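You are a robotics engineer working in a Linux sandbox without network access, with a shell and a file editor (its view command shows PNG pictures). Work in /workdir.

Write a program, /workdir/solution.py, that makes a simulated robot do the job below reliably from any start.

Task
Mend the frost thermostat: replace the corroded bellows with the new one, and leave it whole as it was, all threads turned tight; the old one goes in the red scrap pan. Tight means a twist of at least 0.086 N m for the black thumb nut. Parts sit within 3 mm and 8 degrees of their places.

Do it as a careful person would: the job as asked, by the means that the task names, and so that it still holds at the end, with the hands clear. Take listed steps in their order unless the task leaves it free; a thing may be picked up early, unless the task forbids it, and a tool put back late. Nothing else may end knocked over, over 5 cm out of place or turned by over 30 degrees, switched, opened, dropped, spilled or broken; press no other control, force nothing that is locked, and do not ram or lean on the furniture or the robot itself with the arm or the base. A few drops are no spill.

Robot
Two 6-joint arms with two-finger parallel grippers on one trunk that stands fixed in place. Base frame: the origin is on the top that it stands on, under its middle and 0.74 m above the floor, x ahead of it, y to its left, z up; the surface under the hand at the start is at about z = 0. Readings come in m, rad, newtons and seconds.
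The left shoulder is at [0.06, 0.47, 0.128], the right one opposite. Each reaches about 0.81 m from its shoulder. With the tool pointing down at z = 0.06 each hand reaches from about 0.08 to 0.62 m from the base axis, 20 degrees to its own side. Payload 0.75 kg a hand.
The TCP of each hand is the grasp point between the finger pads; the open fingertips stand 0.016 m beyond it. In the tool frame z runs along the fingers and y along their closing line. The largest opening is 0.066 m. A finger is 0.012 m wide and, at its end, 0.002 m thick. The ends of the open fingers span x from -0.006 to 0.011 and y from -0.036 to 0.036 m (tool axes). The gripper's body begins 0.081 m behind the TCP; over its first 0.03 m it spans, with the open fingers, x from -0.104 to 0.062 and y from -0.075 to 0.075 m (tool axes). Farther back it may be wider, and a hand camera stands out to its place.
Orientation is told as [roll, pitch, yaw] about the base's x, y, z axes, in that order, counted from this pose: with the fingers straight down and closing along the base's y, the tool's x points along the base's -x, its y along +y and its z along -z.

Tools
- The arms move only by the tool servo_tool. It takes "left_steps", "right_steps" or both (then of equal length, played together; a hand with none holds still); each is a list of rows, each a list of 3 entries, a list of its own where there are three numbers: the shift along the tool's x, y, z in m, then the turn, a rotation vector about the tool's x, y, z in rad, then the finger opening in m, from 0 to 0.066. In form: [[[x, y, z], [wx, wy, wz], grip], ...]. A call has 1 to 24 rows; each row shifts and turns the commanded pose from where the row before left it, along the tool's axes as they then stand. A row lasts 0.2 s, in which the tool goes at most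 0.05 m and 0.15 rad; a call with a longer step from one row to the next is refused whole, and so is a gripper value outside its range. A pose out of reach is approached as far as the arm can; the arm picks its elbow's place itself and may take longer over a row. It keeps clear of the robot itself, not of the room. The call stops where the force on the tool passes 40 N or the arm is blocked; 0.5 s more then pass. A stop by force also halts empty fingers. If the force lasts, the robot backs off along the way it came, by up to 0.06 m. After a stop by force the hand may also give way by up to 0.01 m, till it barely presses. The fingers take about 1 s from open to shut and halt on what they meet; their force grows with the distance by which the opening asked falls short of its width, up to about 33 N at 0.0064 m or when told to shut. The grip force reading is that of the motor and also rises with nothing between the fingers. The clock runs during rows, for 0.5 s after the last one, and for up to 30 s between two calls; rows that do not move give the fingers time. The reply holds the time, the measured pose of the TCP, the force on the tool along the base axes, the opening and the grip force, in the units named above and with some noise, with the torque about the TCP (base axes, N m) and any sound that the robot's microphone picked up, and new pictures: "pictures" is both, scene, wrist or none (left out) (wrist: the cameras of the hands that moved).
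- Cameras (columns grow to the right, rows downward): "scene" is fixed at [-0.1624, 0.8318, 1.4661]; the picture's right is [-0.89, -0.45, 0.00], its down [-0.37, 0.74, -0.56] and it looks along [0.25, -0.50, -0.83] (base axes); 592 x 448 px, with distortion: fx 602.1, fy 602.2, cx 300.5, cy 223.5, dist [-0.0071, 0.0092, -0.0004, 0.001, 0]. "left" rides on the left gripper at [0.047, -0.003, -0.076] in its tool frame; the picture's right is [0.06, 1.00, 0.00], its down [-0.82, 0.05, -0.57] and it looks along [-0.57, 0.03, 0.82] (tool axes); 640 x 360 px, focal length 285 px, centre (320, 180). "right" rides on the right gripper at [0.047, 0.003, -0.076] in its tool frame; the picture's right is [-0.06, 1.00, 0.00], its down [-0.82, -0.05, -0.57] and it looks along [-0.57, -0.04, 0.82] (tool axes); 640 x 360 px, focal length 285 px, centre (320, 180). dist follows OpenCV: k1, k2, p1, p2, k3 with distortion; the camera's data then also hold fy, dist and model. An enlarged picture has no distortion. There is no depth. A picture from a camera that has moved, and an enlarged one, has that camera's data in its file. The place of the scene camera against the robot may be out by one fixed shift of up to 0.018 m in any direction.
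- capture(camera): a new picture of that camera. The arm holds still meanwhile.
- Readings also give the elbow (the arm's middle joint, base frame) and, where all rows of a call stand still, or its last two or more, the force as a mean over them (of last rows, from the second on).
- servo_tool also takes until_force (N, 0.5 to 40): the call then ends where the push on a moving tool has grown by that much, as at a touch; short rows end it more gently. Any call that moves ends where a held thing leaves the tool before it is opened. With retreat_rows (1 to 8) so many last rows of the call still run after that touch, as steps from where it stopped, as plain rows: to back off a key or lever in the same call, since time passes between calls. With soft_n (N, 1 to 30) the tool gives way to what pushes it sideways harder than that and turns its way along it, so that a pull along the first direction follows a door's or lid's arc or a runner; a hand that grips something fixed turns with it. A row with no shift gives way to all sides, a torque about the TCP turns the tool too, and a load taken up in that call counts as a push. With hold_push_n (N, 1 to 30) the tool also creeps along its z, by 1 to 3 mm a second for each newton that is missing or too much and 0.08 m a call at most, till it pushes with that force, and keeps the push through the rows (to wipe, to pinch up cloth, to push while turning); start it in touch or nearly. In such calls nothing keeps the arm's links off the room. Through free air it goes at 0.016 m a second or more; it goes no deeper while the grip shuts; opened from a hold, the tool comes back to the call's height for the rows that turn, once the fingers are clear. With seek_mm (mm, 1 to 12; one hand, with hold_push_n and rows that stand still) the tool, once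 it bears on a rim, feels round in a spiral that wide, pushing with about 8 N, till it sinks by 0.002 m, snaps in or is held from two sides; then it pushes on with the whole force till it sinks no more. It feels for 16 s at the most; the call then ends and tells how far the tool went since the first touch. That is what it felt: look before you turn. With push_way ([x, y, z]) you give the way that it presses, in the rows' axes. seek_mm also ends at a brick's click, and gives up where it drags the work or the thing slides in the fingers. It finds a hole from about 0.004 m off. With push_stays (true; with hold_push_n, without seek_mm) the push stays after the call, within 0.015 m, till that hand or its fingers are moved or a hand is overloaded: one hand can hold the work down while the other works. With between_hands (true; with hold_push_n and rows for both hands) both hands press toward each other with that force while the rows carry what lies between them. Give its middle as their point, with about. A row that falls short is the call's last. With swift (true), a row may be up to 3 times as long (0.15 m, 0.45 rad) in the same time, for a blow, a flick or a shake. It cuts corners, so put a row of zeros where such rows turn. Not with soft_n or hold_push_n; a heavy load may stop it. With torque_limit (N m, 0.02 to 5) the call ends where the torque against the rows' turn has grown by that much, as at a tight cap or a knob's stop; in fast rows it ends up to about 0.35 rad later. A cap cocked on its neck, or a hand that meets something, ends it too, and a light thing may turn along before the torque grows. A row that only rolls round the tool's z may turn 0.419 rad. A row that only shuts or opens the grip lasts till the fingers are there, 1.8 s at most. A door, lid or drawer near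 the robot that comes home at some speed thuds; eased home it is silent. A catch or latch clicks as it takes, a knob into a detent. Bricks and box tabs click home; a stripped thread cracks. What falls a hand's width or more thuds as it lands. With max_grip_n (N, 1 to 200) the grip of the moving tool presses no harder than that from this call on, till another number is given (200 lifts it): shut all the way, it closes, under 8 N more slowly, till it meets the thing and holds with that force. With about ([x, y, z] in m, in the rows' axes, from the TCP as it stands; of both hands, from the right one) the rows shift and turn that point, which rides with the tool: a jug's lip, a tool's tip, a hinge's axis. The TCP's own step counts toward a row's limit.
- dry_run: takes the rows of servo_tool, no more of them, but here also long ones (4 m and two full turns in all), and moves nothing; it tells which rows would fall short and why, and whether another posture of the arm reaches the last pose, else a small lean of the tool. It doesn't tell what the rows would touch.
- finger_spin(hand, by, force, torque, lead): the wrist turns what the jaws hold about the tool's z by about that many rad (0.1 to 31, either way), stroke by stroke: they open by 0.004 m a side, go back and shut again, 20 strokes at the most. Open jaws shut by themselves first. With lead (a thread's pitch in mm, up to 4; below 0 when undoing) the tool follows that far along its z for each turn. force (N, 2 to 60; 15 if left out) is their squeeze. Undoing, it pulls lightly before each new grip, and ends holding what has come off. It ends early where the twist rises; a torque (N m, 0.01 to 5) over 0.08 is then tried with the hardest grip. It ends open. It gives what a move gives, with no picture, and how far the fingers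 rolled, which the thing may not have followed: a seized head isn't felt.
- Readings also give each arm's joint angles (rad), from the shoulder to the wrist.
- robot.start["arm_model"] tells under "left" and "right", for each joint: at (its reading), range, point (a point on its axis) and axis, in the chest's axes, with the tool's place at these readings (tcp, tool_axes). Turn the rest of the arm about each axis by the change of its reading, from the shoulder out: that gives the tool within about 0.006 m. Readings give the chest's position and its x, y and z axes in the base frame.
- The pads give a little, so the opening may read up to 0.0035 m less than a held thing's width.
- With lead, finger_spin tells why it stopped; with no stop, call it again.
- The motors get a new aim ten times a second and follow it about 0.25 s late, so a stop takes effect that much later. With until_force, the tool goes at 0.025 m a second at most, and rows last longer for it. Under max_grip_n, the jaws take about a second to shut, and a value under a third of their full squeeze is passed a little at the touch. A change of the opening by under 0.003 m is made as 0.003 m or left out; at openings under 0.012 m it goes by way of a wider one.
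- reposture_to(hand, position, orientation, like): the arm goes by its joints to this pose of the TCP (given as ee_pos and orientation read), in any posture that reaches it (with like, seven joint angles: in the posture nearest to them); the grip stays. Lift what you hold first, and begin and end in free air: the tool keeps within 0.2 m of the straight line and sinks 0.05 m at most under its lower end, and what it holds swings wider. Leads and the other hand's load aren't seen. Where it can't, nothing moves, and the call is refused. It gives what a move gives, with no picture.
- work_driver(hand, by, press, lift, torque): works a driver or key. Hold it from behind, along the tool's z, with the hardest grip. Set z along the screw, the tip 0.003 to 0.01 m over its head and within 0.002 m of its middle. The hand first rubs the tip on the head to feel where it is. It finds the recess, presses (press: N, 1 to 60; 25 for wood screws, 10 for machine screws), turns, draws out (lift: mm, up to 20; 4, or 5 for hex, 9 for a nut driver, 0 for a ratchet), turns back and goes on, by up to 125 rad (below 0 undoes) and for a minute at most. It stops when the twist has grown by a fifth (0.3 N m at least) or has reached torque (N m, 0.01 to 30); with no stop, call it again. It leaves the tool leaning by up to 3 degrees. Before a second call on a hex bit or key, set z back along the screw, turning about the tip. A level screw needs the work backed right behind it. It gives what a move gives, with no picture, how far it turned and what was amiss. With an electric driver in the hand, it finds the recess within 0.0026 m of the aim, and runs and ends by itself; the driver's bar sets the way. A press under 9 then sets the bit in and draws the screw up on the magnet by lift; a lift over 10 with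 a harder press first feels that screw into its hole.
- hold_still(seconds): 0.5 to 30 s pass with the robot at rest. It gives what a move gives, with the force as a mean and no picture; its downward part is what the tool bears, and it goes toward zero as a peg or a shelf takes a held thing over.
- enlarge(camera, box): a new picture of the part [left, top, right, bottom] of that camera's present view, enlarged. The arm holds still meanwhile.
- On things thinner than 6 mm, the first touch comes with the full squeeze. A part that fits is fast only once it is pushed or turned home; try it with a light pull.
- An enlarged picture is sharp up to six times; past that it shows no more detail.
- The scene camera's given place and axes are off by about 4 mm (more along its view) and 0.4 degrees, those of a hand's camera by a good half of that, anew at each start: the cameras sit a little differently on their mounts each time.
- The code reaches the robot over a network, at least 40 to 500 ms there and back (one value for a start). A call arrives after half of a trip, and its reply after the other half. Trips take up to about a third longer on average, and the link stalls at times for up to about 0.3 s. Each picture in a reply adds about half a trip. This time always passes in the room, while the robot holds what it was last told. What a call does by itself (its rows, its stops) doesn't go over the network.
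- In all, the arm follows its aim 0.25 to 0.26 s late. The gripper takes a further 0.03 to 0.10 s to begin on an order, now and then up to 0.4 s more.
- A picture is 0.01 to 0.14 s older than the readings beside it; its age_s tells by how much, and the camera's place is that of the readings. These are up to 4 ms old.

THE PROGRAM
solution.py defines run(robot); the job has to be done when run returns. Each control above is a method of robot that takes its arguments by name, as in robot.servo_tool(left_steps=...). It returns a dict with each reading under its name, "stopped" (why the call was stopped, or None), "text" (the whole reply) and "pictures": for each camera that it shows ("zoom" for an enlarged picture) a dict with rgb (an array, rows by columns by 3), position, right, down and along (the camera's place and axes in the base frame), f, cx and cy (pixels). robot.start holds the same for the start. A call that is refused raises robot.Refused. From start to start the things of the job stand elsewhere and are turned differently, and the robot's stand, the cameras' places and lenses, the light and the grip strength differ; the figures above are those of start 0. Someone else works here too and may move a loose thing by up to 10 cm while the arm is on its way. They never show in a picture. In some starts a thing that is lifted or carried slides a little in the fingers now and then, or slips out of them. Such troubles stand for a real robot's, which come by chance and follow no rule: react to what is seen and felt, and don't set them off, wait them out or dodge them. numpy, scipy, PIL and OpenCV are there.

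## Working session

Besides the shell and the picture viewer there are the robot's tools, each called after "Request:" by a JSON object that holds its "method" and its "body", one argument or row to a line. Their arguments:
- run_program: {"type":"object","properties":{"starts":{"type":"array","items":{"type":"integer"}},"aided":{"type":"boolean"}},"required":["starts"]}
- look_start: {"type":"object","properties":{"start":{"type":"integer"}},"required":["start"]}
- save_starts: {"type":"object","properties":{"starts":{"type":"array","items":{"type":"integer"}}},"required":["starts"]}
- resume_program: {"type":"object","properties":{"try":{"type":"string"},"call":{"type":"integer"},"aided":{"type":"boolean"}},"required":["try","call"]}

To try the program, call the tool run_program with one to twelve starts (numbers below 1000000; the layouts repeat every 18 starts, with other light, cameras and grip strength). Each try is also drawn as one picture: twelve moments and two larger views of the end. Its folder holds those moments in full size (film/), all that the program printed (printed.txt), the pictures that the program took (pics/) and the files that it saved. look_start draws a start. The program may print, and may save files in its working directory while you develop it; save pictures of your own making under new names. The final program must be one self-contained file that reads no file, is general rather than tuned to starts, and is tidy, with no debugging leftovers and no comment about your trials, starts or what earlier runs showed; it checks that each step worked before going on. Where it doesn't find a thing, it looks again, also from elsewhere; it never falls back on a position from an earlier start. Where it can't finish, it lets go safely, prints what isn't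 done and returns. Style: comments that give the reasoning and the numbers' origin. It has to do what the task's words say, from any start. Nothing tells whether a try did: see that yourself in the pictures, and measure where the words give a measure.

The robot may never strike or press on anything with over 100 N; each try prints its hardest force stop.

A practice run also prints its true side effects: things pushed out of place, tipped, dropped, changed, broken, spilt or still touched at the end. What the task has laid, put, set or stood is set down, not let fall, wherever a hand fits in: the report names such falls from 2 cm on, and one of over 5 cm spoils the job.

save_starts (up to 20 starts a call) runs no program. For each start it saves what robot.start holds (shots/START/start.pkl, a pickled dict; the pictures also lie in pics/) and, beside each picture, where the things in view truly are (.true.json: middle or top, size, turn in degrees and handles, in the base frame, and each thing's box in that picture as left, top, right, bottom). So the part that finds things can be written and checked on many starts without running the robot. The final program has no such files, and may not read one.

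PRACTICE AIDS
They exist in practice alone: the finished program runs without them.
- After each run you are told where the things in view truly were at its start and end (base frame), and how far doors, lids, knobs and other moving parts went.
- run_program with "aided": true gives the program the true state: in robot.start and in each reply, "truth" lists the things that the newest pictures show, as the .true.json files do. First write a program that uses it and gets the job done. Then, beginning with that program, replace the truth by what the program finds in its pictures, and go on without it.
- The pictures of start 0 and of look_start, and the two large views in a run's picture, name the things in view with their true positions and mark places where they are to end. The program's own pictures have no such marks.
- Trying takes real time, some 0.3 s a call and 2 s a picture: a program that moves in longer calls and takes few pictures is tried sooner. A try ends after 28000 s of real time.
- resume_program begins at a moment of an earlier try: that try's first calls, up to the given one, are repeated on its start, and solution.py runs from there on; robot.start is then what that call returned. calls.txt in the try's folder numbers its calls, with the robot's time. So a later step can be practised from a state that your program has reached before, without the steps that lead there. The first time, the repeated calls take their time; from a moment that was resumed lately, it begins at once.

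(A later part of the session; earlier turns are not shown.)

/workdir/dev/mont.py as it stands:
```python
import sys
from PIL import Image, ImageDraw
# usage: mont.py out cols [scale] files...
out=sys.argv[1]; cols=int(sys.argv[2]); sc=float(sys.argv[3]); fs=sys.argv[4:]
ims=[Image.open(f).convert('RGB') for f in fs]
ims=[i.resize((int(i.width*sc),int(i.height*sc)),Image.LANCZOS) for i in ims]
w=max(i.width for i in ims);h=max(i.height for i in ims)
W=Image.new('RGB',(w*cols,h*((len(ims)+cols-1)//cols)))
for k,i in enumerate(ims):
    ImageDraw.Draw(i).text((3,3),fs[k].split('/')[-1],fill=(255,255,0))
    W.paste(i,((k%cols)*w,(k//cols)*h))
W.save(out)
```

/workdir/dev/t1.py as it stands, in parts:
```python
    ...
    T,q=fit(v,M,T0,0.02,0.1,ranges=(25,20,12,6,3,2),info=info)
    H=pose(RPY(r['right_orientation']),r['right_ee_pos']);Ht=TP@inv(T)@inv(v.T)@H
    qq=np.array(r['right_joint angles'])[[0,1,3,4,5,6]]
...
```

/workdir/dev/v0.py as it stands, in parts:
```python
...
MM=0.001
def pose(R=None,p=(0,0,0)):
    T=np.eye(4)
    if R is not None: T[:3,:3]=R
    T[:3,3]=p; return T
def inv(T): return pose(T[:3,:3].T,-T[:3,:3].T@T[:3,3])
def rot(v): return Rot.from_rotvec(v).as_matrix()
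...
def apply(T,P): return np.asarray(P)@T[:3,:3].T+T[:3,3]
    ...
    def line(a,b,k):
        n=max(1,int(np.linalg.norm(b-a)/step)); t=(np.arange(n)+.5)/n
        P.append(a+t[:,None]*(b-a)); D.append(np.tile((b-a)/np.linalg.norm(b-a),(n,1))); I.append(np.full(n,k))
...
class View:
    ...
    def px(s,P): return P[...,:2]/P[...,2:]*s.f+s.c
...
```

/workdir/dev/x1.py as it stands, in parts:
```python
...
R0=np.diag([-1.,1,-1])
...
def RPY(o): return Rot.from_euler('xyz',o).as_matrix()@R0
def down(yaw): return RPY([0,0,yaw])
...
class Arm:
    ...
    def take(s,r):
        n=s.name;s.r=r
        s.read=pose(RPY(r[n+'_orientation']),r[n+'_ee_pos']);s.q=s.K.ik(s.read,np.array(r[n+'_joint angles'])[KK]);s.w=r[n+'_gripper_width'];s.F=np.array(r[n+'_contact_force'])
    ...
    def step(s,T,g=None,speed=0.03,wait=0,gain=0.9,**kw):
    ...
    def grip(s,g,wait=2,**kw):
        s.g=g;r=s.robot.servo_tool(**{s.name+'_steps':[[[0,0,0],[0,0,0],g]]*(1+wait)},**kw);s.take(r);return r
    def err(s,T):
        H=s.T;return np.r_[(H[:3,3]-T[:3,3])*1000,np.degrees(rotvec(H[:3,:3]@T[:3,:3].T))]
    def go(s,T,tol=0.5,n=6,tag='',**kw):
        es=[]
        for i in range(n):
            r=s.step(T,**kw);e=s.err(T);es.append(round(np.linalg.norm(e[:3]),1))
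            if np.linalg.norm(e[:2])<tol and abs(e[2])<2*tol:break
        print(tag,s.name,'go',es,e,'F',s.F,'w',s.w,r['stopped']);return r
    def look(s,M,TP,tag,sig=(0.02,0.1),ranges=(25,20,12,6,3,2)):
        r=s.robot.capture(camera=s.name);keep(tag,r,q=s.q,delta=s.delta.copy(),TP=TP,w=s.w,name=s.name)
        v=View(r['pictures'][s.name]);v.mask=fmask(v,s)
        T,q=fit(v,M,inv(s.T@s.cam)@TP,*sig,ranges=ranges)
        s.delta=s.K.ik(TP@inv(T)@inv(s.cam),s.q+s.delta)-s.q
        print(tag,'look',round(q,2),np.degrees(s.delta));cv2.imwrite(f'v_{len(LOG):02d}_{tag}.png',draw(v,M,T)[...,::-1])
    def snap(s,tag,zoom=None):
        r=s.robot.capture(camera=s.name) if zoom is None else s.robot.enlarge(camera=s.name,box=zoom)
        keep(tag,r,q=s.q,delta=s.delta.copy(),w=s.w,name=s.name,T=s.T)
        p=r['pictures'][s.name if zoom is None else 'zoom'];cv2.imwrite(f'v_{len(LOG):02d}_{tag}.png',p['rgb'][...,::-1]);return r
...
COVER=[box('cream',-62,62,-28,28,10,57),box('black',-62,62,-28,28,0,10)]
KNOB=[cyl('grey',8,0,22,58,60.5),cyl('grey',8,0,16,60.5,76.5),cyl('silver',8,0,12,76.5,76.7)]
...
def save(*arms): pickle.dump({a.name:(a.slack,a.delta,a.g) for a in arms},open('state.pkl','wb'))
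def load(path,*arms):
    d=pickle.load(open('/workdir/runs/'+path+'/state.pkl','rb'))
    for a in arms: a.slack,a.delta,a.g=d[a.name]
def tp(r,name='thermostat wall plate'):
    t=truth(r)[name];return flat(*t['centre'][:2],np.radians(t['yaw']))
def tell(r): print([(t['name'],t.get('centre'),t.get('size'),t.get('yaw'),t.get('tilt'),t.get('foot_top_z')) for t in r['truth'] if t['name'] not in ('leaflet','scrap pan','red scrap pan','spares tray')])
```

Request:
{"method": "run_program", "body": {
  "starts": [13],
  "aided": true
}}

```text
start 13: the program ran to its end; ended at 36 s after 34 calls; force stops 0; side effects: fr knob is still touched; picture: runs/007_start13/film.png
truly, at the start (base frame, m): thermostat wall plate middle [0.26, -0.099, 0.025], turned -76.0 degrees; new bellows middle [0.159, 0.18, 0.015], turned -76.0 degrees; vented cover middle [0.26, -0.099, 0.034], turned -76.0 degrees; temperature knob middle [0.262, -0.107, 0.067], turned -76.0 degrees; red scrap pan top [0.24, -0.32, 0.004], turned -90.0 degrees; scrap pan middle [0.24, -0.32, 0.015], turned -90.0 degrees; leaflet middle [0.477, -0.041, 0.133], turned -85.0 degrees
truly, at the end (base frame, m): thermostat wall plate middle [0.262, -0.099, 0.055], turned -76.0 degrees; new bellows middle [0.159, 0.18, 0.015], turned -76.0 degrees; vented cover middle [0.262, -0.099, 0.064], turned -76.0 degrees; temperature knob middle [0.263, -0.107, 0.098], turned -76.0 degrees; red scrap pan top [0.24, -0.32, 0.004], turned -90.0 degrees; leaflet middle [0.477, -0.041, 0.133], turned -85.0 degrees; scrap pan middle [0.24, -0.32, 0.015], turned -90.0 degrees; spares tray middle [0.159, 0.18, 0.012], turned -76.0 degrees
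1.82 -1.33]
 right go [np.float64(1.7), np.float64(0.3), np.float64(0.9), np.float64(0.3)] [ 0.14 -0.18 -0.13 -0.11 -0.06  0.06] F [ 1.5  1.1 -5.9] w 0.066 None
d look 0.63 [ 0.2  -1.24  1.05  1.59 -1.76 -1.27]
0.031 32.9
e look 0.63 [ 0.07 -1.36  1.28  1.73 -1.94 -1.52]
83 [-0.58 -1.59 -2.47 -0.31  0.29  0.06] [ 0.1 -1.5 -4.2] 0.031 None []
[('thermostat wall plate', [0.259, -0.1, 0.025], [0.124, 0.056, 0.049], -76.0, 0, [0.0, 0.05]), ('new bellows', [0.159, 0.18, 0.015], [0.038, 0.038, 0.021], -76.0, 0, [0.004, 0.025]), ('vented cover', [0.26, -0.1, 0.035], [0.124, 0.056, 0.047], -76.0, 0, [0.01, 0.059]), ('temperature knob', [0.262, -0.108, 0.068], [0.044, 0.044, 0.019], -76.0, 0, [0.058, 0.078])]
86 [-0.34 -0.51 -1.9  -0.43  0.05  0.08] [ 1.5  2.6 -9.4] 0.031 None []
[('thermostat wall plate', [0.26, -0.1, 0.029], [0.124, 0.056, 0.049], -76.0, 1, [0.004, 0.054]), ('new bellows', [0.159, 0.18, 0.015], [0.038, 0.038, 0.021], -76.0, 0, [0.004, 0.025]), ('vented cover', [0.26, -0.099, 0.038], [0.124, 0.056, 0.047], -76.0, 1, [0.014, 0.062]), ('temperature knob', [0.262, -0.107, 0.071], [0.044, 0.044, 0.019], -76.0, 1, [0.062, 0.081])]
90 [-0.84  0.5  -1.07 -0.03  0.37  0.1 ] [ -0.1   3.7 -10.1] 0.031 None []
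[('thermostat wall plate', [0.26, -0.098, 0.034], [0.124, 0.056, 0.049], -76.0, 0, [0.009, 0.059]), ('new bellows', [0.159, 0.18, 0.015], [0.038, 0.038, 0.021], -76.0, 0, [0.004, 0.025]), ('vented cover', [0.26, -0.098, 0.043], [0.124, 0.056, 0.047], -76.0, 0, [0.019, 0.067]), ('temperature knob', [0.262, -0.106, 0.077], [0.044, 0.044, 0.019], -76.0, 0, [0.067, 0.086])]
100 [ 0.88 -0.71 -0.48 -0.12  0.09 -0.37] [  0.2  -0.2 -11.6] 0.031 None []
[('thermostat wall plate', [0.262, -0.099, 0.045], [0.124, 0.056, 0.049], -77.0, 0, [0.02, 0.069]), ('new bellows', [0.159, 0.18, 0.015], [0.038, 0.038, 0.021], -76.0, 0, [0.004, 0.025]), ('vented cover', [0.262, -0.099, 0.054], [0.124, 0.056, 0.047], -77.0, 0, [0.03, 0.077]), ('temperature knob', [0.263, -0.107, 0.087], [0.044, 0.044, 0.019], -77.0, 0, [0.078, 0.097])]
110 [ 1.01 -0.54  0.07  0.16 -0.08 -0.1 ] [  0.2  -0.5 -11.4] 0.031 None []
[('thermostat wall plate', [0.262, -0.099, 0.055], [0.124, 0.056, 0.049], -76.0, 0, [0.031, 0.08]), ('new bellows', [0.159, 0.18, 0.015], [0.038, 0.038, 0.021], -76.0, 0, [0.004, 0.025]), ('vented cover', [0.262, -0.099, 0.064], [0.124, 0.056, 0.047], -76.0, 0, [0.041, 0.088]), ('temperature knob', [0.263, -0.107, 0.098], [0.044, 0.044, 0.019], -76.0, 0, [0.088, 0.107])]
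```

```bash
cd /workdir; head -9 runs/007_start13/printed.txt | sed 's/np.float64//g'; sed -i 's/es.append(round(np.linalg.norm(e\[:3\]),1))/es.append(round(float(np.linalg.norm(e[:3])),1))/' dev/x1.py; python3 dev/mont.py /tmp/m0.png 3 0.5 runs/007_start13/v_0[2-5]*; python3 dev/mont.py /tmp/m1.png 2 1 runs/007_start13/v_10* runs/007_start13/film/11*; python3 dev/mont.py /tmp/m2.png 1 1 /tmp/m0.png /tmp/m1.png
```

```text
 right go [(10.7), (4.7), (2.5), (1.5)] [-0.54 -0.54  1.3   0.14 -0.08  0.27] F [ 5.1 11.5 -0.7] w 0.066 None
a look 0.68 [ 0.22 -1.45  1.27  1.5  -1.9  -1.41]
 right go [(4.1), (3.8), (3.3), (2.1)] [ 0.77  0.03 -2.   -0.23  0.15 -0.21] F [ 0.7 -1.  -8. ] w 0.066 None
b look 0.66 [ 0.23 -1.37  1.18  1.46 -1.91 -1.2 ]
 right go [(4.4), (0.6), (1.4), (1.6), (1.8), (0.8)] [ 0.52  0.6  -0.29  0.12 -0.26  0.03] F [ 2.2  2.9 -4.8] w 0.066 None
c look 0.64 [ 0.2  -1.32  1.1   1.53 -1.82 -1.33]
 right go [(1.7), (0.3), (0.9), (0.3)] [ 0.14 -0.18 -0.13 -0.11 -0.06  0.06] F [ 1.5  1.1 -5.9] w 0.066 None
d look 0.63 [ 0.2  -1.24  1.05  1.59 -1.76 -1.27]
0.031 32.9
```

View /tmp/m2.png

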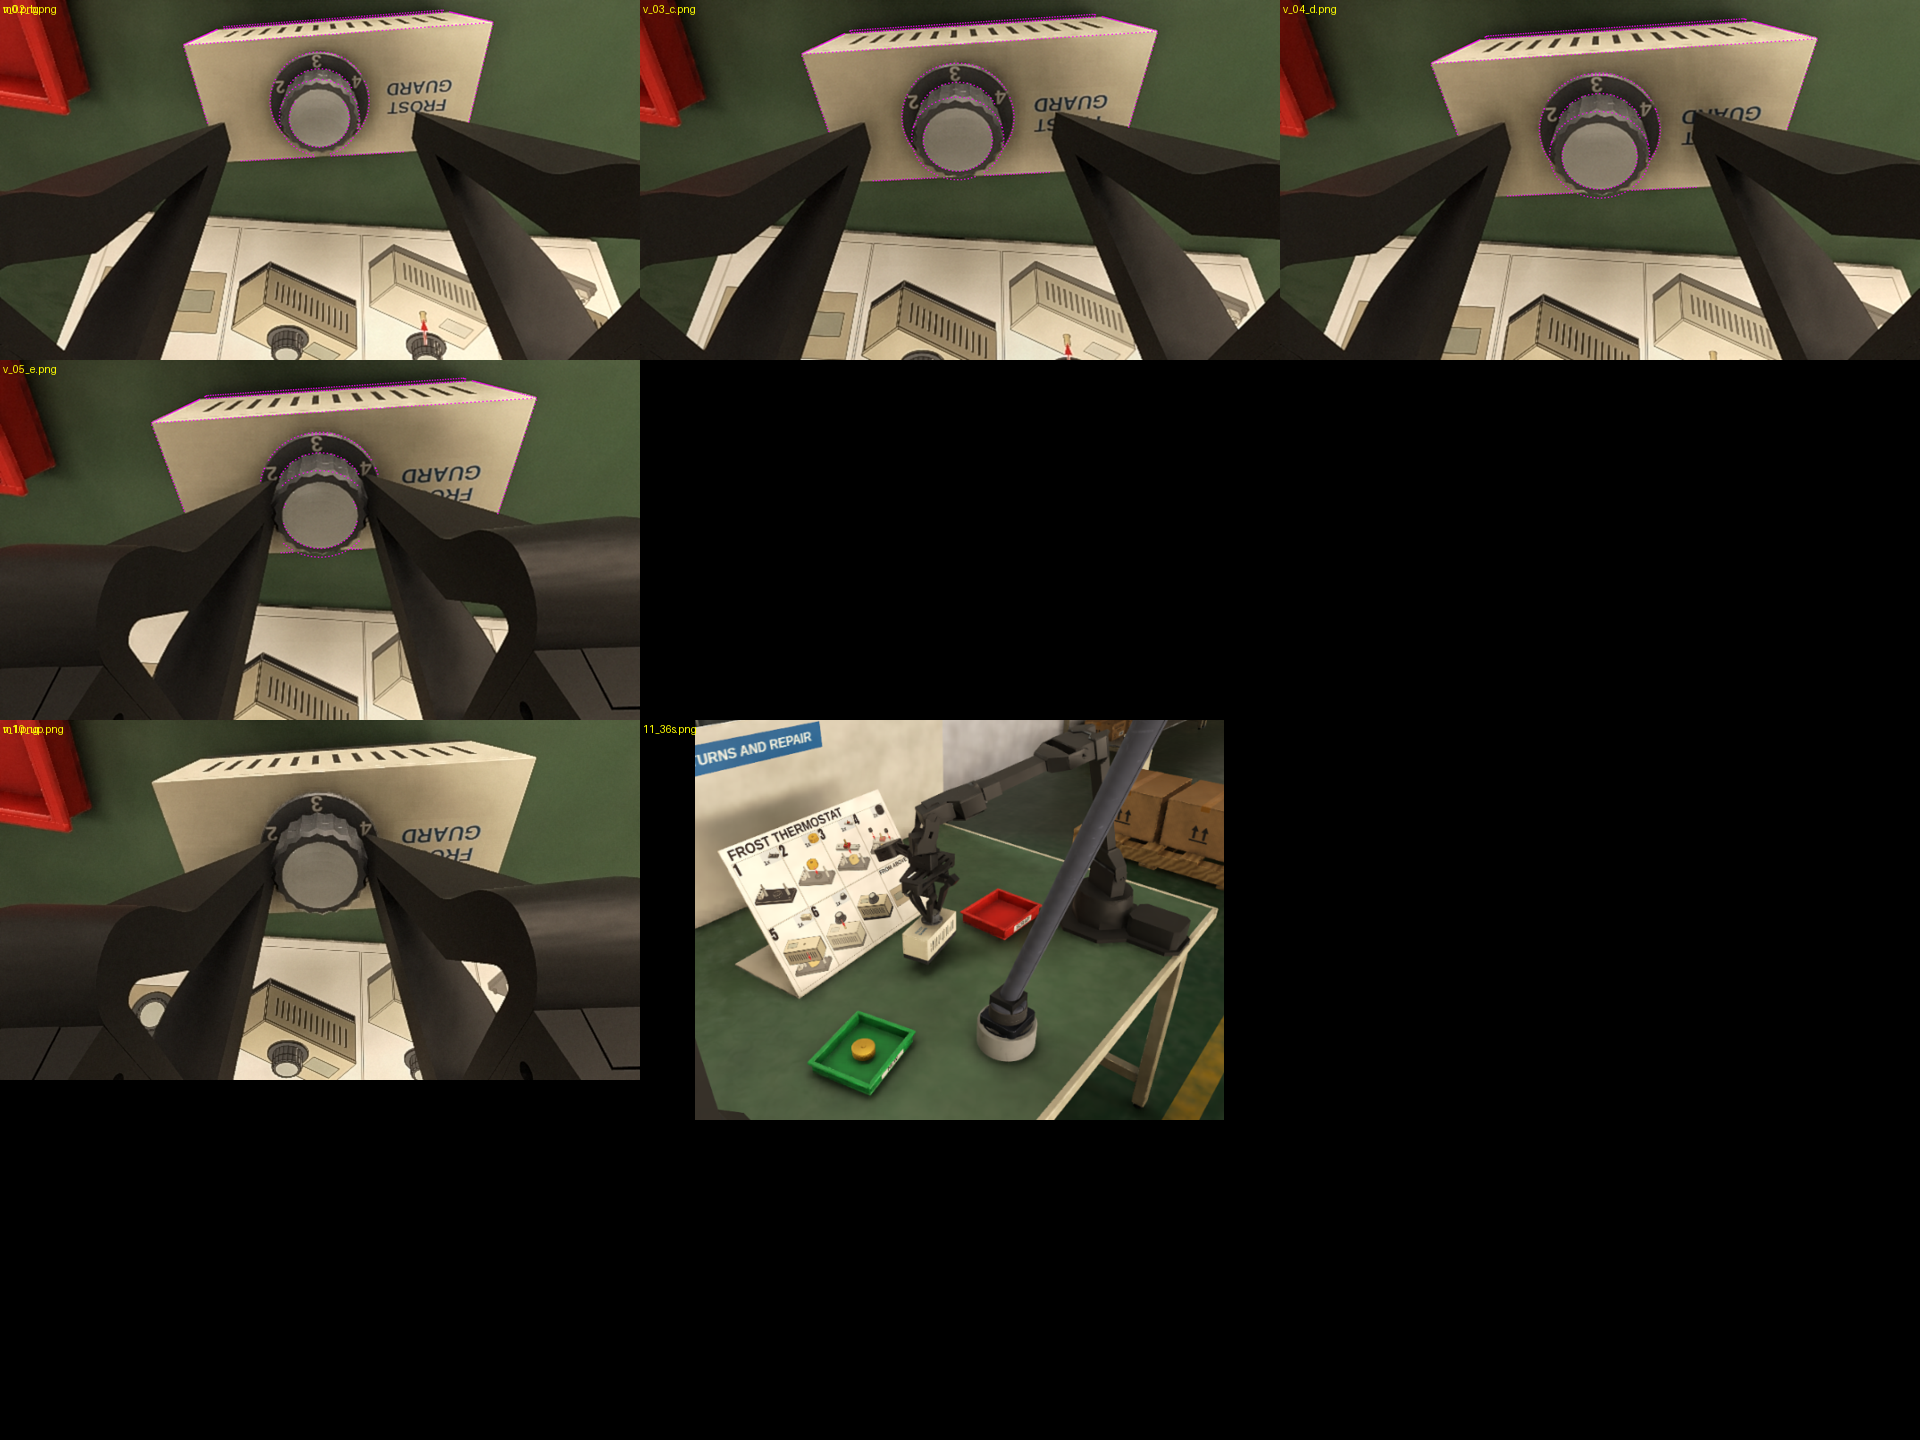

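```bash
cd /workdir
cat > dev/e5.py <<'E'
def run(robot):
    a=Arm(robot,'right');b=Arm(robot,'left')
    a.go(pose(down(0),(0.22,-0.12,0.22)),tol=2)
    # left camera looks horizontally along -y at the right hand
    R=rot([-np.radians(55),0,0])@down(-np.pi/2)
    b.go(pose(R,(0.22,0.13,0.30)),tol=2)
    b.snap('side',[160,0,480,180]);b.snap('side')
    a.grip(0.03);b.snap('side30')
    a.go(pose(down(np.pi/2),(0.22,-0.12,0.22)),tol=2);b.snap('front')
    a.grip(0.066);b.snap('front66')
    # fingers against the leaflet
    b.go(pose(down(0),(0.22,0.3,0.25)),tol=5,n=1)
    a.go(pose(rot([0,-0.7,0])@down(0),(0.33,-0.06,0.17)),tol=5,n=1)
    for g in (0.066,0.05,0.035,0.018,0.008):
        a.grip(g,wait=5);a.snap('f');a.snap('fz',[200,80,440,215])
E
cat dev/v0.py dev/x1.py dev/e5.py > solution.py
```

```text
(no output)
```

Request:
{"method": "run_program", "body": {
  "starts": [13],
  "aided": true
}}

```text
start 13: the program ran to its end; ended at 38 s after 30 calls; force stops 0; side effects: none; picture: runs/008_start13/film.png
truly, at the start (base frame, m): thermostat wall plate middle [0.26, -0.099, 0.025], turned -76.0 degrees; new bellows middle [0.159, 0.18, 0.015], turned -76.0 degrees; vented cover middle [0.26, -0.099, 0.034], turned -76.0 degrees; temperature knob middle [0.262, -0.107, 0.067], turned -76.0 degrees; red scrap pan top [0.24, -0.32, 0.004], turned -90.0 degrees; scrap pan middle [0.24, -0.32, 0.015], turned -90.0 degrees; leaflet middle [0.477, -0.041, 0.133], turned -85.0 degrees
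truly, at the end (base frame, m): thermostat wall plate middle [0.26, -0.099, 0.025], turned -76.0 degrees; new bellows middle [0.159, 0.18, 0.015], turned -76.0 degrees; vented cover middle [0.26, -0.099, 0.034], turned -76.0 degrees; temperature knob middle [0.262, -0.107, 0.067], turned -76.0 degrees; red scrap pan top [0.24, -0.32, 0.004], turned -90.0 degrees; leaflet middle [0.477, -0.041, 0.133], turned -85.0 degrees; spares tray middle [0.159, 0.18, 0.012], turned -76.0 degrees; scrap pan middle [0.24, -0.32, 0.015], turned -90.0 degrees
 right go [6.1, 1.9] [ 0.3   1.8  -0.5   0.   -0.11  0.29] F [ 0.3 -1.5 -7.2] w 0.066 None
 left go [7.9, 4.5, 1.2] [-0.    0.5  -1.1   0.11  0.4  -0.06] F [-0.5 -2.8 -7.5] w 0.066 None
 right go [1.7] [-0.4   1.6  -0.4   0.17 -0.12 -0.33] F [ 4.8 10.4  3.2] w 0.03 None
 left go [8.7] [-2.1   3.4   7.7  -1.37 -1.32  0.1 ] F [-5.3  5.7 -7.9] w 0.066 None
 right go [6.9] [-0.8  -2.3  -6.5  -0.93  0.51  0.43] F [ -3.6 -14.1  -3.6] w 0.066 None
```

```bash
cd /workdir; d=$(ls -d runs/*_start13 | tail -1); python3 dev/mont.py /tmp/m0.png 2 1 $d/v_0[2-7]*
```

```text
(no output)
```

View /tmp/m0.png

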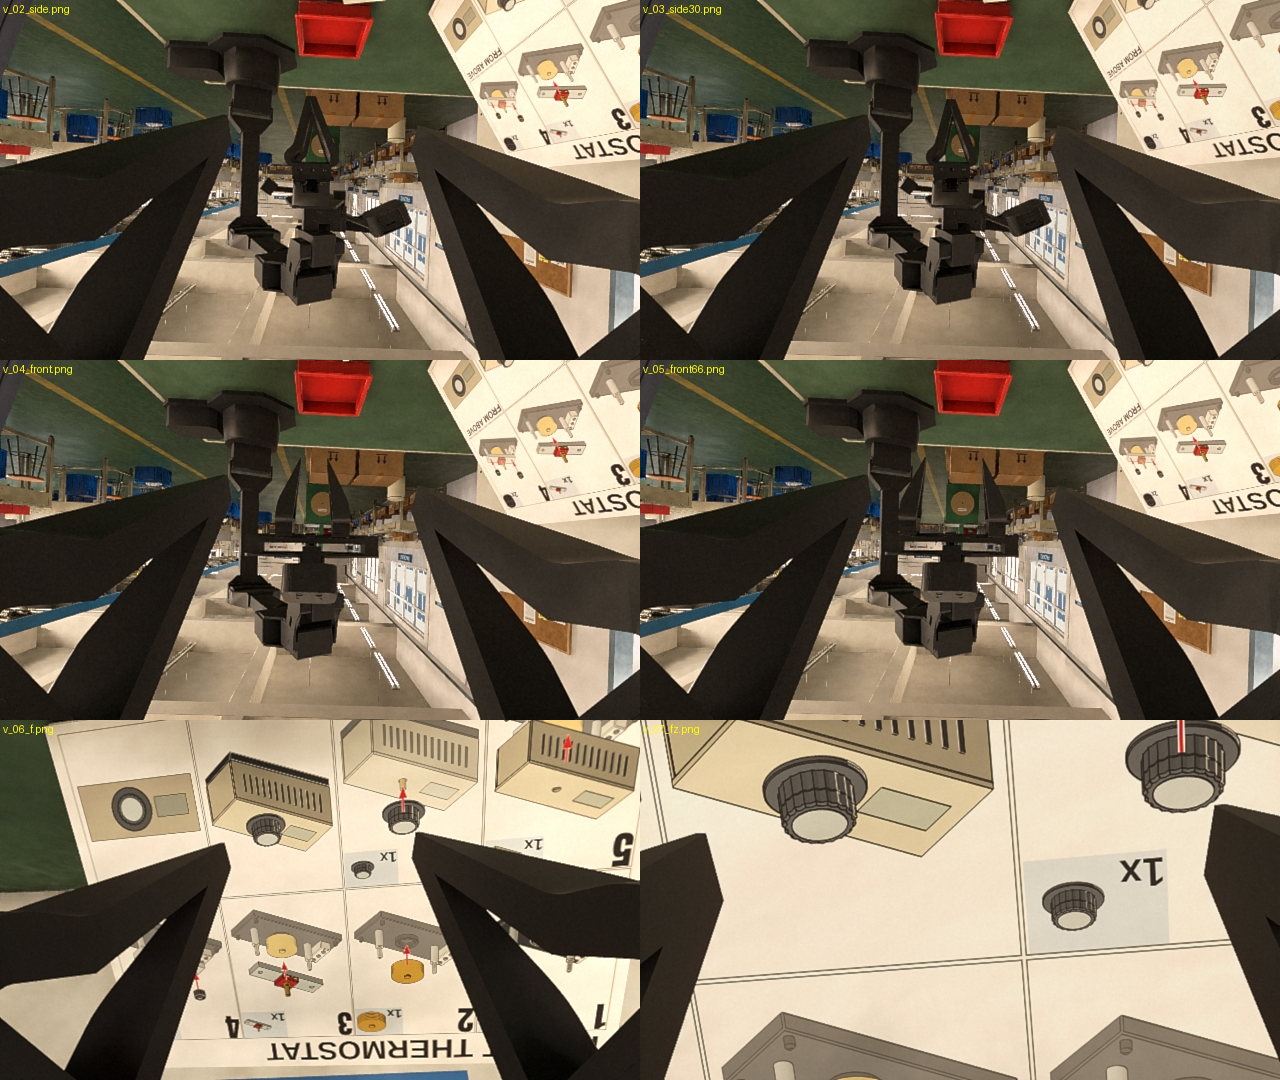

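```bash
cd /workdir; cat > dev/t2.py <<'E'
exec(open('/workdir/dev/v0.py').read());exec(open('/workdir/dev/x1.py').read())
L=pickle.load(open('runs/008_start13/log.pkl','rb'))
ims=[]
for k,ax in ((1,0),(4,1)):
    tag,r,kw=L[k];v=View(r['pictures']['left']);H=pose(RPY(r['right_orientation']),r['right_ee_pos'])
    T=inv(v.T)@H
    tip=np.array([[308,97],None,None,[314,97]][k-1]);off=tip-v.px(apply(T,[0,0,0.016]))
    a,z=np.meshgrid(np.arange(-140,140,.5),np.arange(-260,30,.5));P=np.zeros(a.shape+(3,));P[...,ax]=a*MM;P[...,2]=z*MM
    uv=(v.px(apply(T,P))+off).astype(np.float32);im=cv2.remap(v.rgb,uv[...,0],uv[...,1],cv2.INTER_CUBIC);im=(255*(im/255.)**.5).astype(np.uint8)
    for x in range(-140,140,20):cv2.line(im,((x+140)*2,0),((x+140)*2,600),(0,255,255) if x==0 else (0,120,255));cv2.putText(im,str(x),((x+140)*2,575),0,.35,(255,255,0))
    for x in range(-260,30,20):cv2.line(im,(0,(x+260)*2),(600,(x+260)*2),(0,255,255) if x==0 else (0,120,255));cv2.putText(im,str(x),(0,(x+260)*2),0,.35,(255,255,0))
    ims.append(im)
cv2.imwrite('/tmp/m0.png',np.hstack(ims)[...,::-1])
# finger corners
for tag,r,kw in L[5:]:
    v=View(r['pictures']['zoom' if tag=='fz' else 'right'])
    m=(cv2.GaussianBlur(v.rgb,(0,0),.7)[...,1]<110).astype(np.uint8);m=cv2.morphologyEx(m,cv2.MORPH_OPEN,np.ones((3,3)))
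    if tag=='fz':print(kw['w'],v.f,v.c,v.rgb.shape)
E
python3 dev/t2.py;  d=runs/008_start13; python3 dev/mont.py /tmp/m1.png 2 1 $d/v_{08,09,12,13}*
```

```text
Traceback (most recent call last):
  File "/workdir/dev/t2.py", line 5, in <module>
    tag,r,kw=L[k];v=View(r['pictures']['left']);H=pose(RPY(r['right_orientation']),r['right_ee_pos'])
                                                           ~^^^^^^^^^^^^^^^^^^^^^
KeyError: 'right_orientation'
```

View /tmp/m0.png

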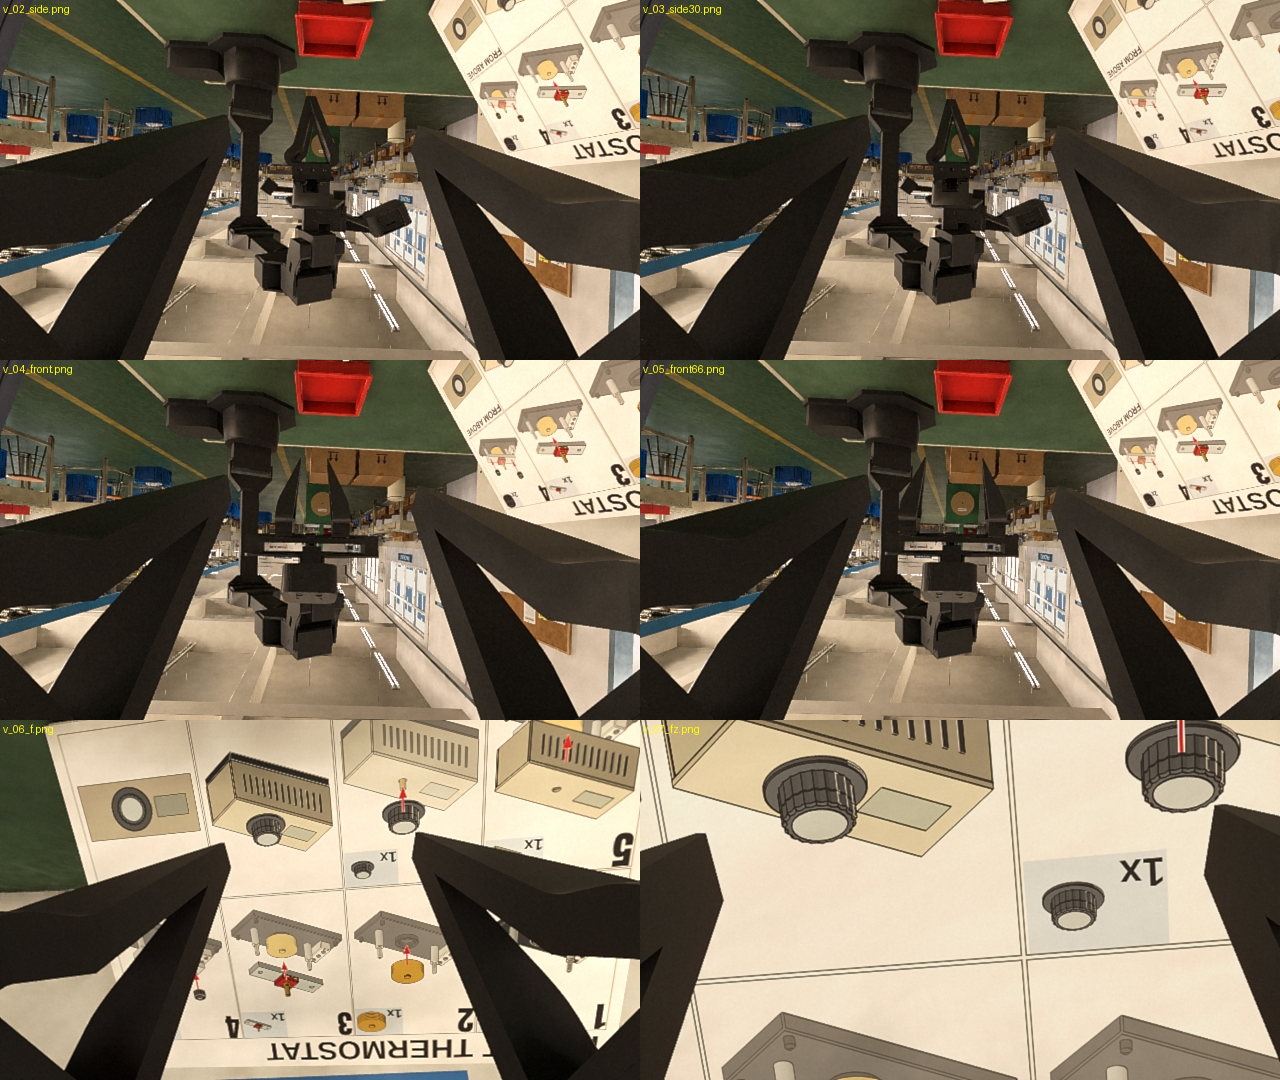

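View /tmp/m1.png

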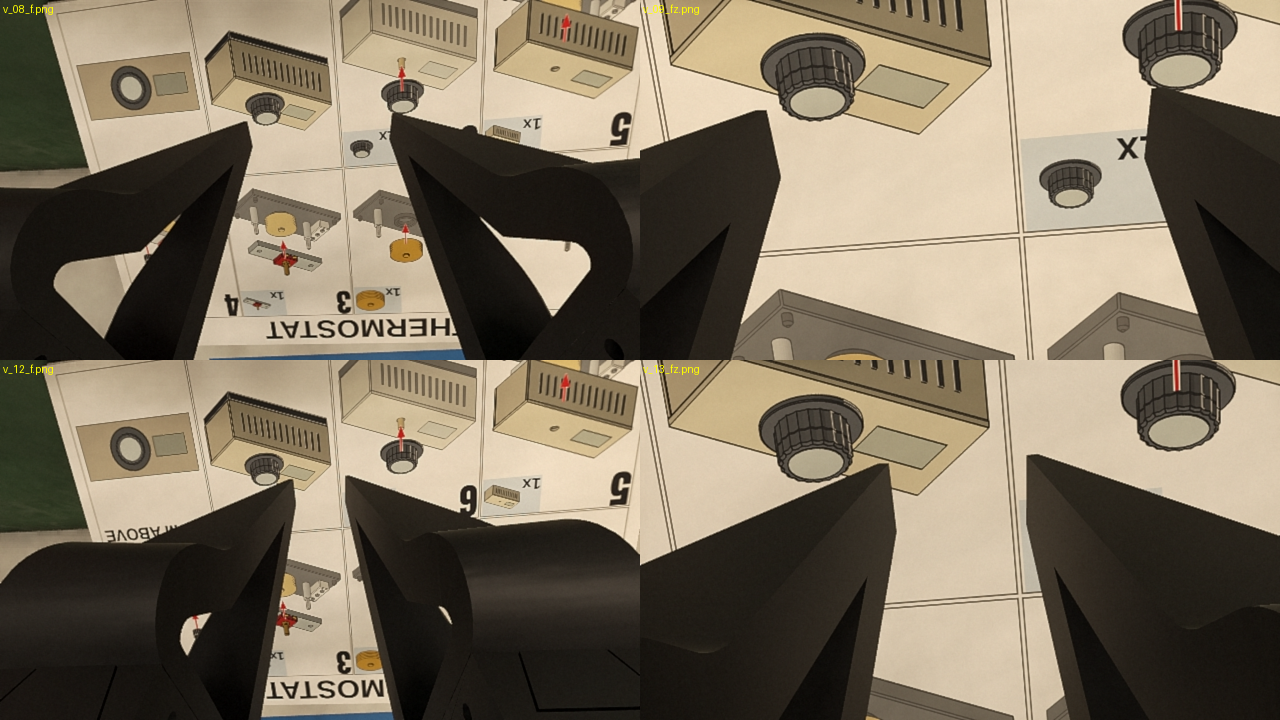

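```bash
cd /workdir; cat > dev/t2.py <<'E'
exec(open('/workdir/dev/v0.py').read());exec(open('/workdir/dev/x1.py').read())
L=pickle.load(open('runs/008_start13/log.pkl','rb'))
ims=[]
for k,ax in ((1,0),(4,1)):
    tag,r,kw=L[k];v=View(r['pictures']['left']);H=pose(down(0 if k==1 else np.pi/2),(0.22,-0.12,0.22))
    T=inv(v.T)@H
    tip=np.array([[308,97],None,None,[314,97]][k-1]);off=tip-v.px(apply(T,[0,0,0.016]))
    a,z=np.meshgrid(np.arange(-140,140,.5),np.arange(-260,30,.5));P=np.zeros(a.shape+(3,));P[...,ax]=a*MM;P[...,2]=z*MM
    uv=(v.px(apply(T,P))+off).astype(np.float32);im=cv2.remap(v.rgb,uv[...,0],uv[...,1],cv2.INTER_CUBIC);im=(255*(im/255.)**.5).astype(np.uint8)
    for x in range(-140,140,20):cv2.line(im,((x+140)*2,0),((x+140)*2,600),(0,255,255) if x==0 else (0,120,255));cv2.putText(im,str(x),((x+140)*2,575),0,.35,(255,255,0))
    for x in range(-260,30,20):cv2.line(im,(0,(x+260)*2),(600,(x+260)*2),(0,255,255) if x==0 else (0,120,255));cv2.putText(im,str(x),(0,(x+260)*2),0,.35,(255,255,0))
    ims.append(im)
cv2.imwrite('/tmp/m0.png',np.hstack(ims)[...,::-1])
print(L[1][1]['text'],L[1][1].keys())
# finger corners
for tag,r,kw in L[5:]:
    v=View(r['pictures']['zoom' if tag=='fz' else 'right'])
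    m=(cv2.GaussianBlur(v.rgb,(0,0),.7)[...,1]<100).astype(np.uint8);m=cv2.morphologyEx(m,cv2.MORPH_OPEN,np.ones((2,2)))
    if tag=='fz':
        print(kw['w'],v.f,v.c,v.rgb.shape)
        for c in cv2.findContours(m,cv2.RETR_EXTERNAL,cv2.CHAIN_APPROX_NONE)[0]:
            if cv2.contourArea(c)>8000:
                p=cv2.approxPolyDP(c,1.8,True)[:,0];print('   ',p[:14].tolist())
E
python3 dev/t2.py
```

```text
taken dict_keys(['stopped', 'text', 'taken', 'truth', 'pictures'])
0.066 760.9 [319.5 266.2] (360, 640, 3)
    [[65, 115], [55, 115], [0, 133], [0, 359], [24, 359], [83, 182]]
    [[579, 86], [575, 90], [566, 158], [638, 333], [639, 341], [639, 97], [589, 86]]
0.05 760.9 [319.5 266.2] (360, 640, 3)
    [[126, 112], [114, 112], [0, 152], [0, 359], [92, 359], [93, 357], [94, 359], [105, 359], [101, 356], [94, 358], [94, 349], [100, 344], [96, 343], [140, 182]]
    [[524, 0], [499, 12], [488, 22], [484, 31], [484, 42], [487, 50], [500, 60], [503, 79], [517, 88], [513, 90], [508, 136], [502, 140], [507, 141], [506, 161]]
0.035 760.9 [319.5 266.2] (360, 640, 3)
    [[454, 93], [450, 161], [424, 161], [411, 165], [401, 173], [400, 184], [409, 193], [410, 201], [419, 207], [421, 206], [414, 201], [418, 193], [429, 189], [441, 190]]
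    [[0, 174], [0, 359], [160, 359], [158, 345], [166, 316], [214, 331], [211, 337], [206, 336], [206, 349], [201, 343], [196, 343], [192, 347], [189, 343], [182, 342]]
0.018 760.9 [319.5 266.2] (360, 640, 3)
    [[374, 359], [367, 355], [233, 317], [256, 176], [249, 105], [237, 105], [213, 116], [207, 116], [202, 121], [0, 206], [0, 359], [226, 359], [228, 356], [244, 359]]
    [[389, 96], [388, 168], [426, 334], [425, 338], [408, 352], [409, 359], [639, 359], [639, 177], [401, 96]]
0.008 760.9 [319.5 266.2] (360, 640, 3)
    [[288, 104], [278, 102], [265, 106], [262, 110], [231, 124], [228, 123], [227, 126], [15, 224], [6, 228], [0, 224], [0, 359], [270, 359], [272, 348], [309, 359]]
    [[350, 99], [351, 167], [387, 359], [639, 359], [638, 202], [512, 155], [510, 142], [517, 138], [500, 139], [506, 143], [507, 150], [504, 152], [492, 146], [495, 140]]
```

View /tmp/m0.png

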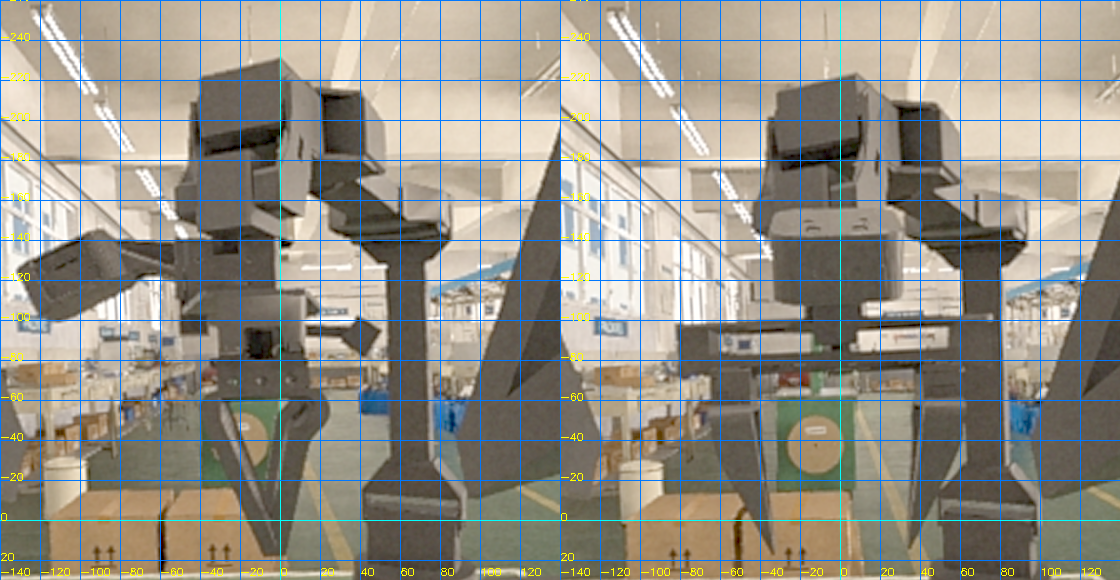

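```bash
cd /workdir
cat > dev/e6.py <<'E'
def tilted(TP,x,y,z,yaw,tilt,tip=(0.008,0,0.016)):
    R=rot([0,0,np.radians(yaw)])@rot([0,-np.radians(tilt),0])@R0
    return TP@pose(R,np.array([x,y,z])*MM-R@tip)
def run(robot):
    TP=tp(robot.start)
    a=Arm(robot,'right');b=Arm(robot,'left')
    b.grip(0.037,wait=0)
    b.go(tilted(TP,-50,0,130,0,30),tol=3,n=2);b.look(COVER+KNOB,TP,'ha')
    b.go(tilted(TP,-20,0,90,0,60),tol=2,n=3);b.look(COVER+KNOB,TP,'hb');print(np.degrees(b.q))
    b.go(tilted(TP,-12,0,65,0,60),tol=1,n=3);b.look(COVER+KNOB,TP,'hc',ranges=(8,4,2))
    b.go(tilted(TP,-12,0,60,0,60),tol=1,n=3)
    for z in (52,42):
        b.step(tilted(TP,-12,0,z,0,60),speed=.005);print(b.err(tilted(TP,-12,0,57,0,60)),b.F)
    a.go(tilted(TP,40,0,130,0,-20,(0.002,0,0.016)),tol=3,n=2);a.look(COVER+KNOB,TP,'a')
    a.go(tilted(TP,8,0,90,0,-20,(0.002,0,0.016)),tol=1,n=3);a.look(COVER+KNOB,TP,'b',ranges=(8,4,2))
    a.go(tilted(TP,7,0,64,0,-20,(0.002,0,0.016)),tol=.5,n=4,speed=.01);a.look(COVER+KNOB,TP,'c',ranges=(8,4,2))
    r=a.grip(0,wait=4);print(a.w,r['right_grip_force']);robot.capture(camera='scene')
    for z in (68,72,76,80,84,90):
        T=tilted(TP,7,0,z,0,-20,(0.002,0,0.016))
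        r=a.step(T,speed=.003);b.take(r);print(z,a.err(T),a.F,b.F,a.w,r['stopped'],[l for l in r['text'].split('\n') if 'sound' in l]);tell(a.snap('up'))
    save(a,b)
E
sed -i "s/if t\['name'\] not in ('leaflet','scrap pan','red scrap pan','spares tray')/if t['name'] not in ('leaflet','scrap pan','red scrap pan','spares tray','new bellows')/; s/print(\[(t\['name'\],t.get('centre'),t.get('size'),/print([(t['name'],t.get('centre'),t.get('size') if full else '',/; s/def tell(r):/def tell(r,full=False):/" dev/x1.py
cat dev/v0.py dev/x1.py dev/e6.py > solution.py
```

```text
(no output)
```

Request:
{"method": "run_program", "body": {
  "starts": [13],
  "aided": true
}}

```text
start 13: the program ran to its end; ended at 46 s after 40 calls; force stops 0; side effects: fr cover is still touched; fr knob is still touched; picture: runs/009_start13/film.png
truly, at the start (base frame, m): thermostat wall plate middle [0.26, -0.099, 0.025], turned -76.0 degrees; new bellows middle [0.159, 0.18, 0.015], turned -76.0 degrees; vented cover middle [0.26, -0.099, 0.034], turned -76.0 degrees; temperature knob middle [0.262, -0.107, 0.067], turned -76.0 degrees; red scrap pan top [0.24, -0.32, 0.004], turned -90.0 degrees; scrap pan middle [0.24, -0.32, 0.015], turned -90.0 degrees; leaflet middle [0.477, -0.041, 0.133], turned -85.0 degrees
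truly, at the end (base frame, m): thermostat wall plate middle [0.261, -0.099, 0.024], turned -75.0 degrees; new bellows middle [0.159, 0.18, 0.015], turned -76.0 degrees; vented cover middle [0.261, -0.099, 0.034], turned -75.0 degrees; temperature knob middle [0.263, -0.106, 0.094], turned -76.0 degrees; red scrap pan top [0.24, -0.32, 0.004], turned -90.0 degrees; leaflet middle [0.477, -0.041, 0.133], turned -85.0 degrees; scrap pan middle [0.24, -0.32, 0.015], turned -90.0 degrees; spares tray middle [0.159, 0.18, 0.012], turned -76.0 degrees
6 -0.12 -0.69  0.15 -0.12 -0.2 ] F [  3.1 -11.2  -5. ] w 0.037 None
[ 0.49 -0.75  1.56 -0.97  0.12 -0.13] [-0.8 -0.7  8.6]
[ 1.74 -3.5   0.87 -2.35 -0.1   0.54] [-1.8  3.9 13. ]
 right go [4.1, 3.4] [-0.66  1.65 -2.95 -0.35  0.19 -0.28] F [8.4 7.9 1.8] w 0.066 None
a look 0.7 [-0.06 -0.97  0.6   1.81 -1.11 -1.57]
 right go [1.6] [ 0.54  0.21  1.54  0.43 -0.39  0.2 ] F [-1.3 -3.9  3. ] w 0.066 None
b look 0.67 [ 0.03 -0.73  0.47  1.67 -1.18 -1.48]
 right go [2.1, 2.3, 1.2, 0.9] [-0.4  -0.62  0.44  0.09  0.13 -0.11] F [ 8.3 12.1 -2.3] w 0.066 None
c look 0.65 [ 0.02 -0.91  0.58  1.74 -1.22 -1.6 ]
0.031 33.4
68 [-0.2  -1.3  -2.39 -0.35  0.07 -0.18] [-7.4 -8.5 -0.3] [-2.  -0.2 13.7] 0.031 None []
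[('thermostat wall plate', [0.26, -0.1, 0.025], '', -76.0, 0, [0.0, 0.049]), ('vented cover', [0.26, -0.1, 0.034], '', -76.0, 0, [0.01, 0.057]), ('temperature knob', [0.262, -0.107, 0.067], '', -76.0, 0, [0.057, 0.077])]
72 [-0.96 -2.01 -3.34 -1.12  0.46  0.27] [-1.3 -2.2 -8.2] [ 0.3 -1.1 12.8] 0.031 None []
[('thermostat wall plate', [0.259, -0.101, 0.025], '', -76.0, 0, [0.0, 0.049]), ('vented cover', [0.259, -0.101, 0.034], '', -76.0, 0, [0.01, 0.057]), ('temperature knob', [0.261, -0.108, 0.07], '', -76.0, 0, [0.061, 0.08])]
76 [ 1.36  1.06  2.91  0.64 -0.03 -0.13] [ 0.4 -0.5 -6.4] [-1.4  0.7 14. ] 0.031 None []
[('thermostat wall plate', [0.261, -0.099, 0.024], '', -75.0, 0, [0.0, 0.049]), ('vented cover', [0.261, -0.099, 0.034], '', -75.0, 0, [0.01, 0.057]), ('temperature knob', [0.264, -0.105, 0.081], '', -77.0, 2, [0.07, 0.091])]
80 [ 2.25  1.77  3.21  0.59 -0.25 -0.18] [ 0.   0.4 -7.8] [-0.9 -0.4 13.5] 0.031 None []
[('thermostat wall plate', [0.261, -0.099, 0.024], '', -75.0, 0, [0.0, 0.049]), ('vented cover', [0.261, -0.099, 0.034], '', -75.0, 0, [0.01, 0.057]), ('temperature knob', [0.265, -0.104, 0.085], '', -77.0, 2, [0.075, 0.096])]
84 [ 0.67  0.38  2.37  0.4  -0.12 -0.1 ] [ 1.2  0.5 -6.8] [-0.4  1.1 14.1] 0.031 None []
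[('thermostat wall plate', [0.261, -0.099, 0.024], '', -75.0, 0, [0.0, 0.049]), ('vented cover', [0.261, -0.099, 0.034], '', -75.0, 0, [0.01, 0.057]), ('temperature knob', [0.263, -0.106, 0.088], '', -76.0, 1, [0.078, 0.098])]
90 [ 0.7   0.29  1.84  0.15 -0.49 -0.01] [-0.3 -1.  -7.4] [-0.1 -0.3 13.2] 0.031 None []
[('thermostat wall plate', [0.261, -0.099, 0.024], '', -75.0, 0, [0.0, 0.049]), ('vented cover', [0.261, -0.099, 0.034], '', -75.0, 0, [0.01, 0.057]), ('temperature knob', [0.263, -0.106, 0.094], '', -76.0, 2, [0.084, 0.104])]
```

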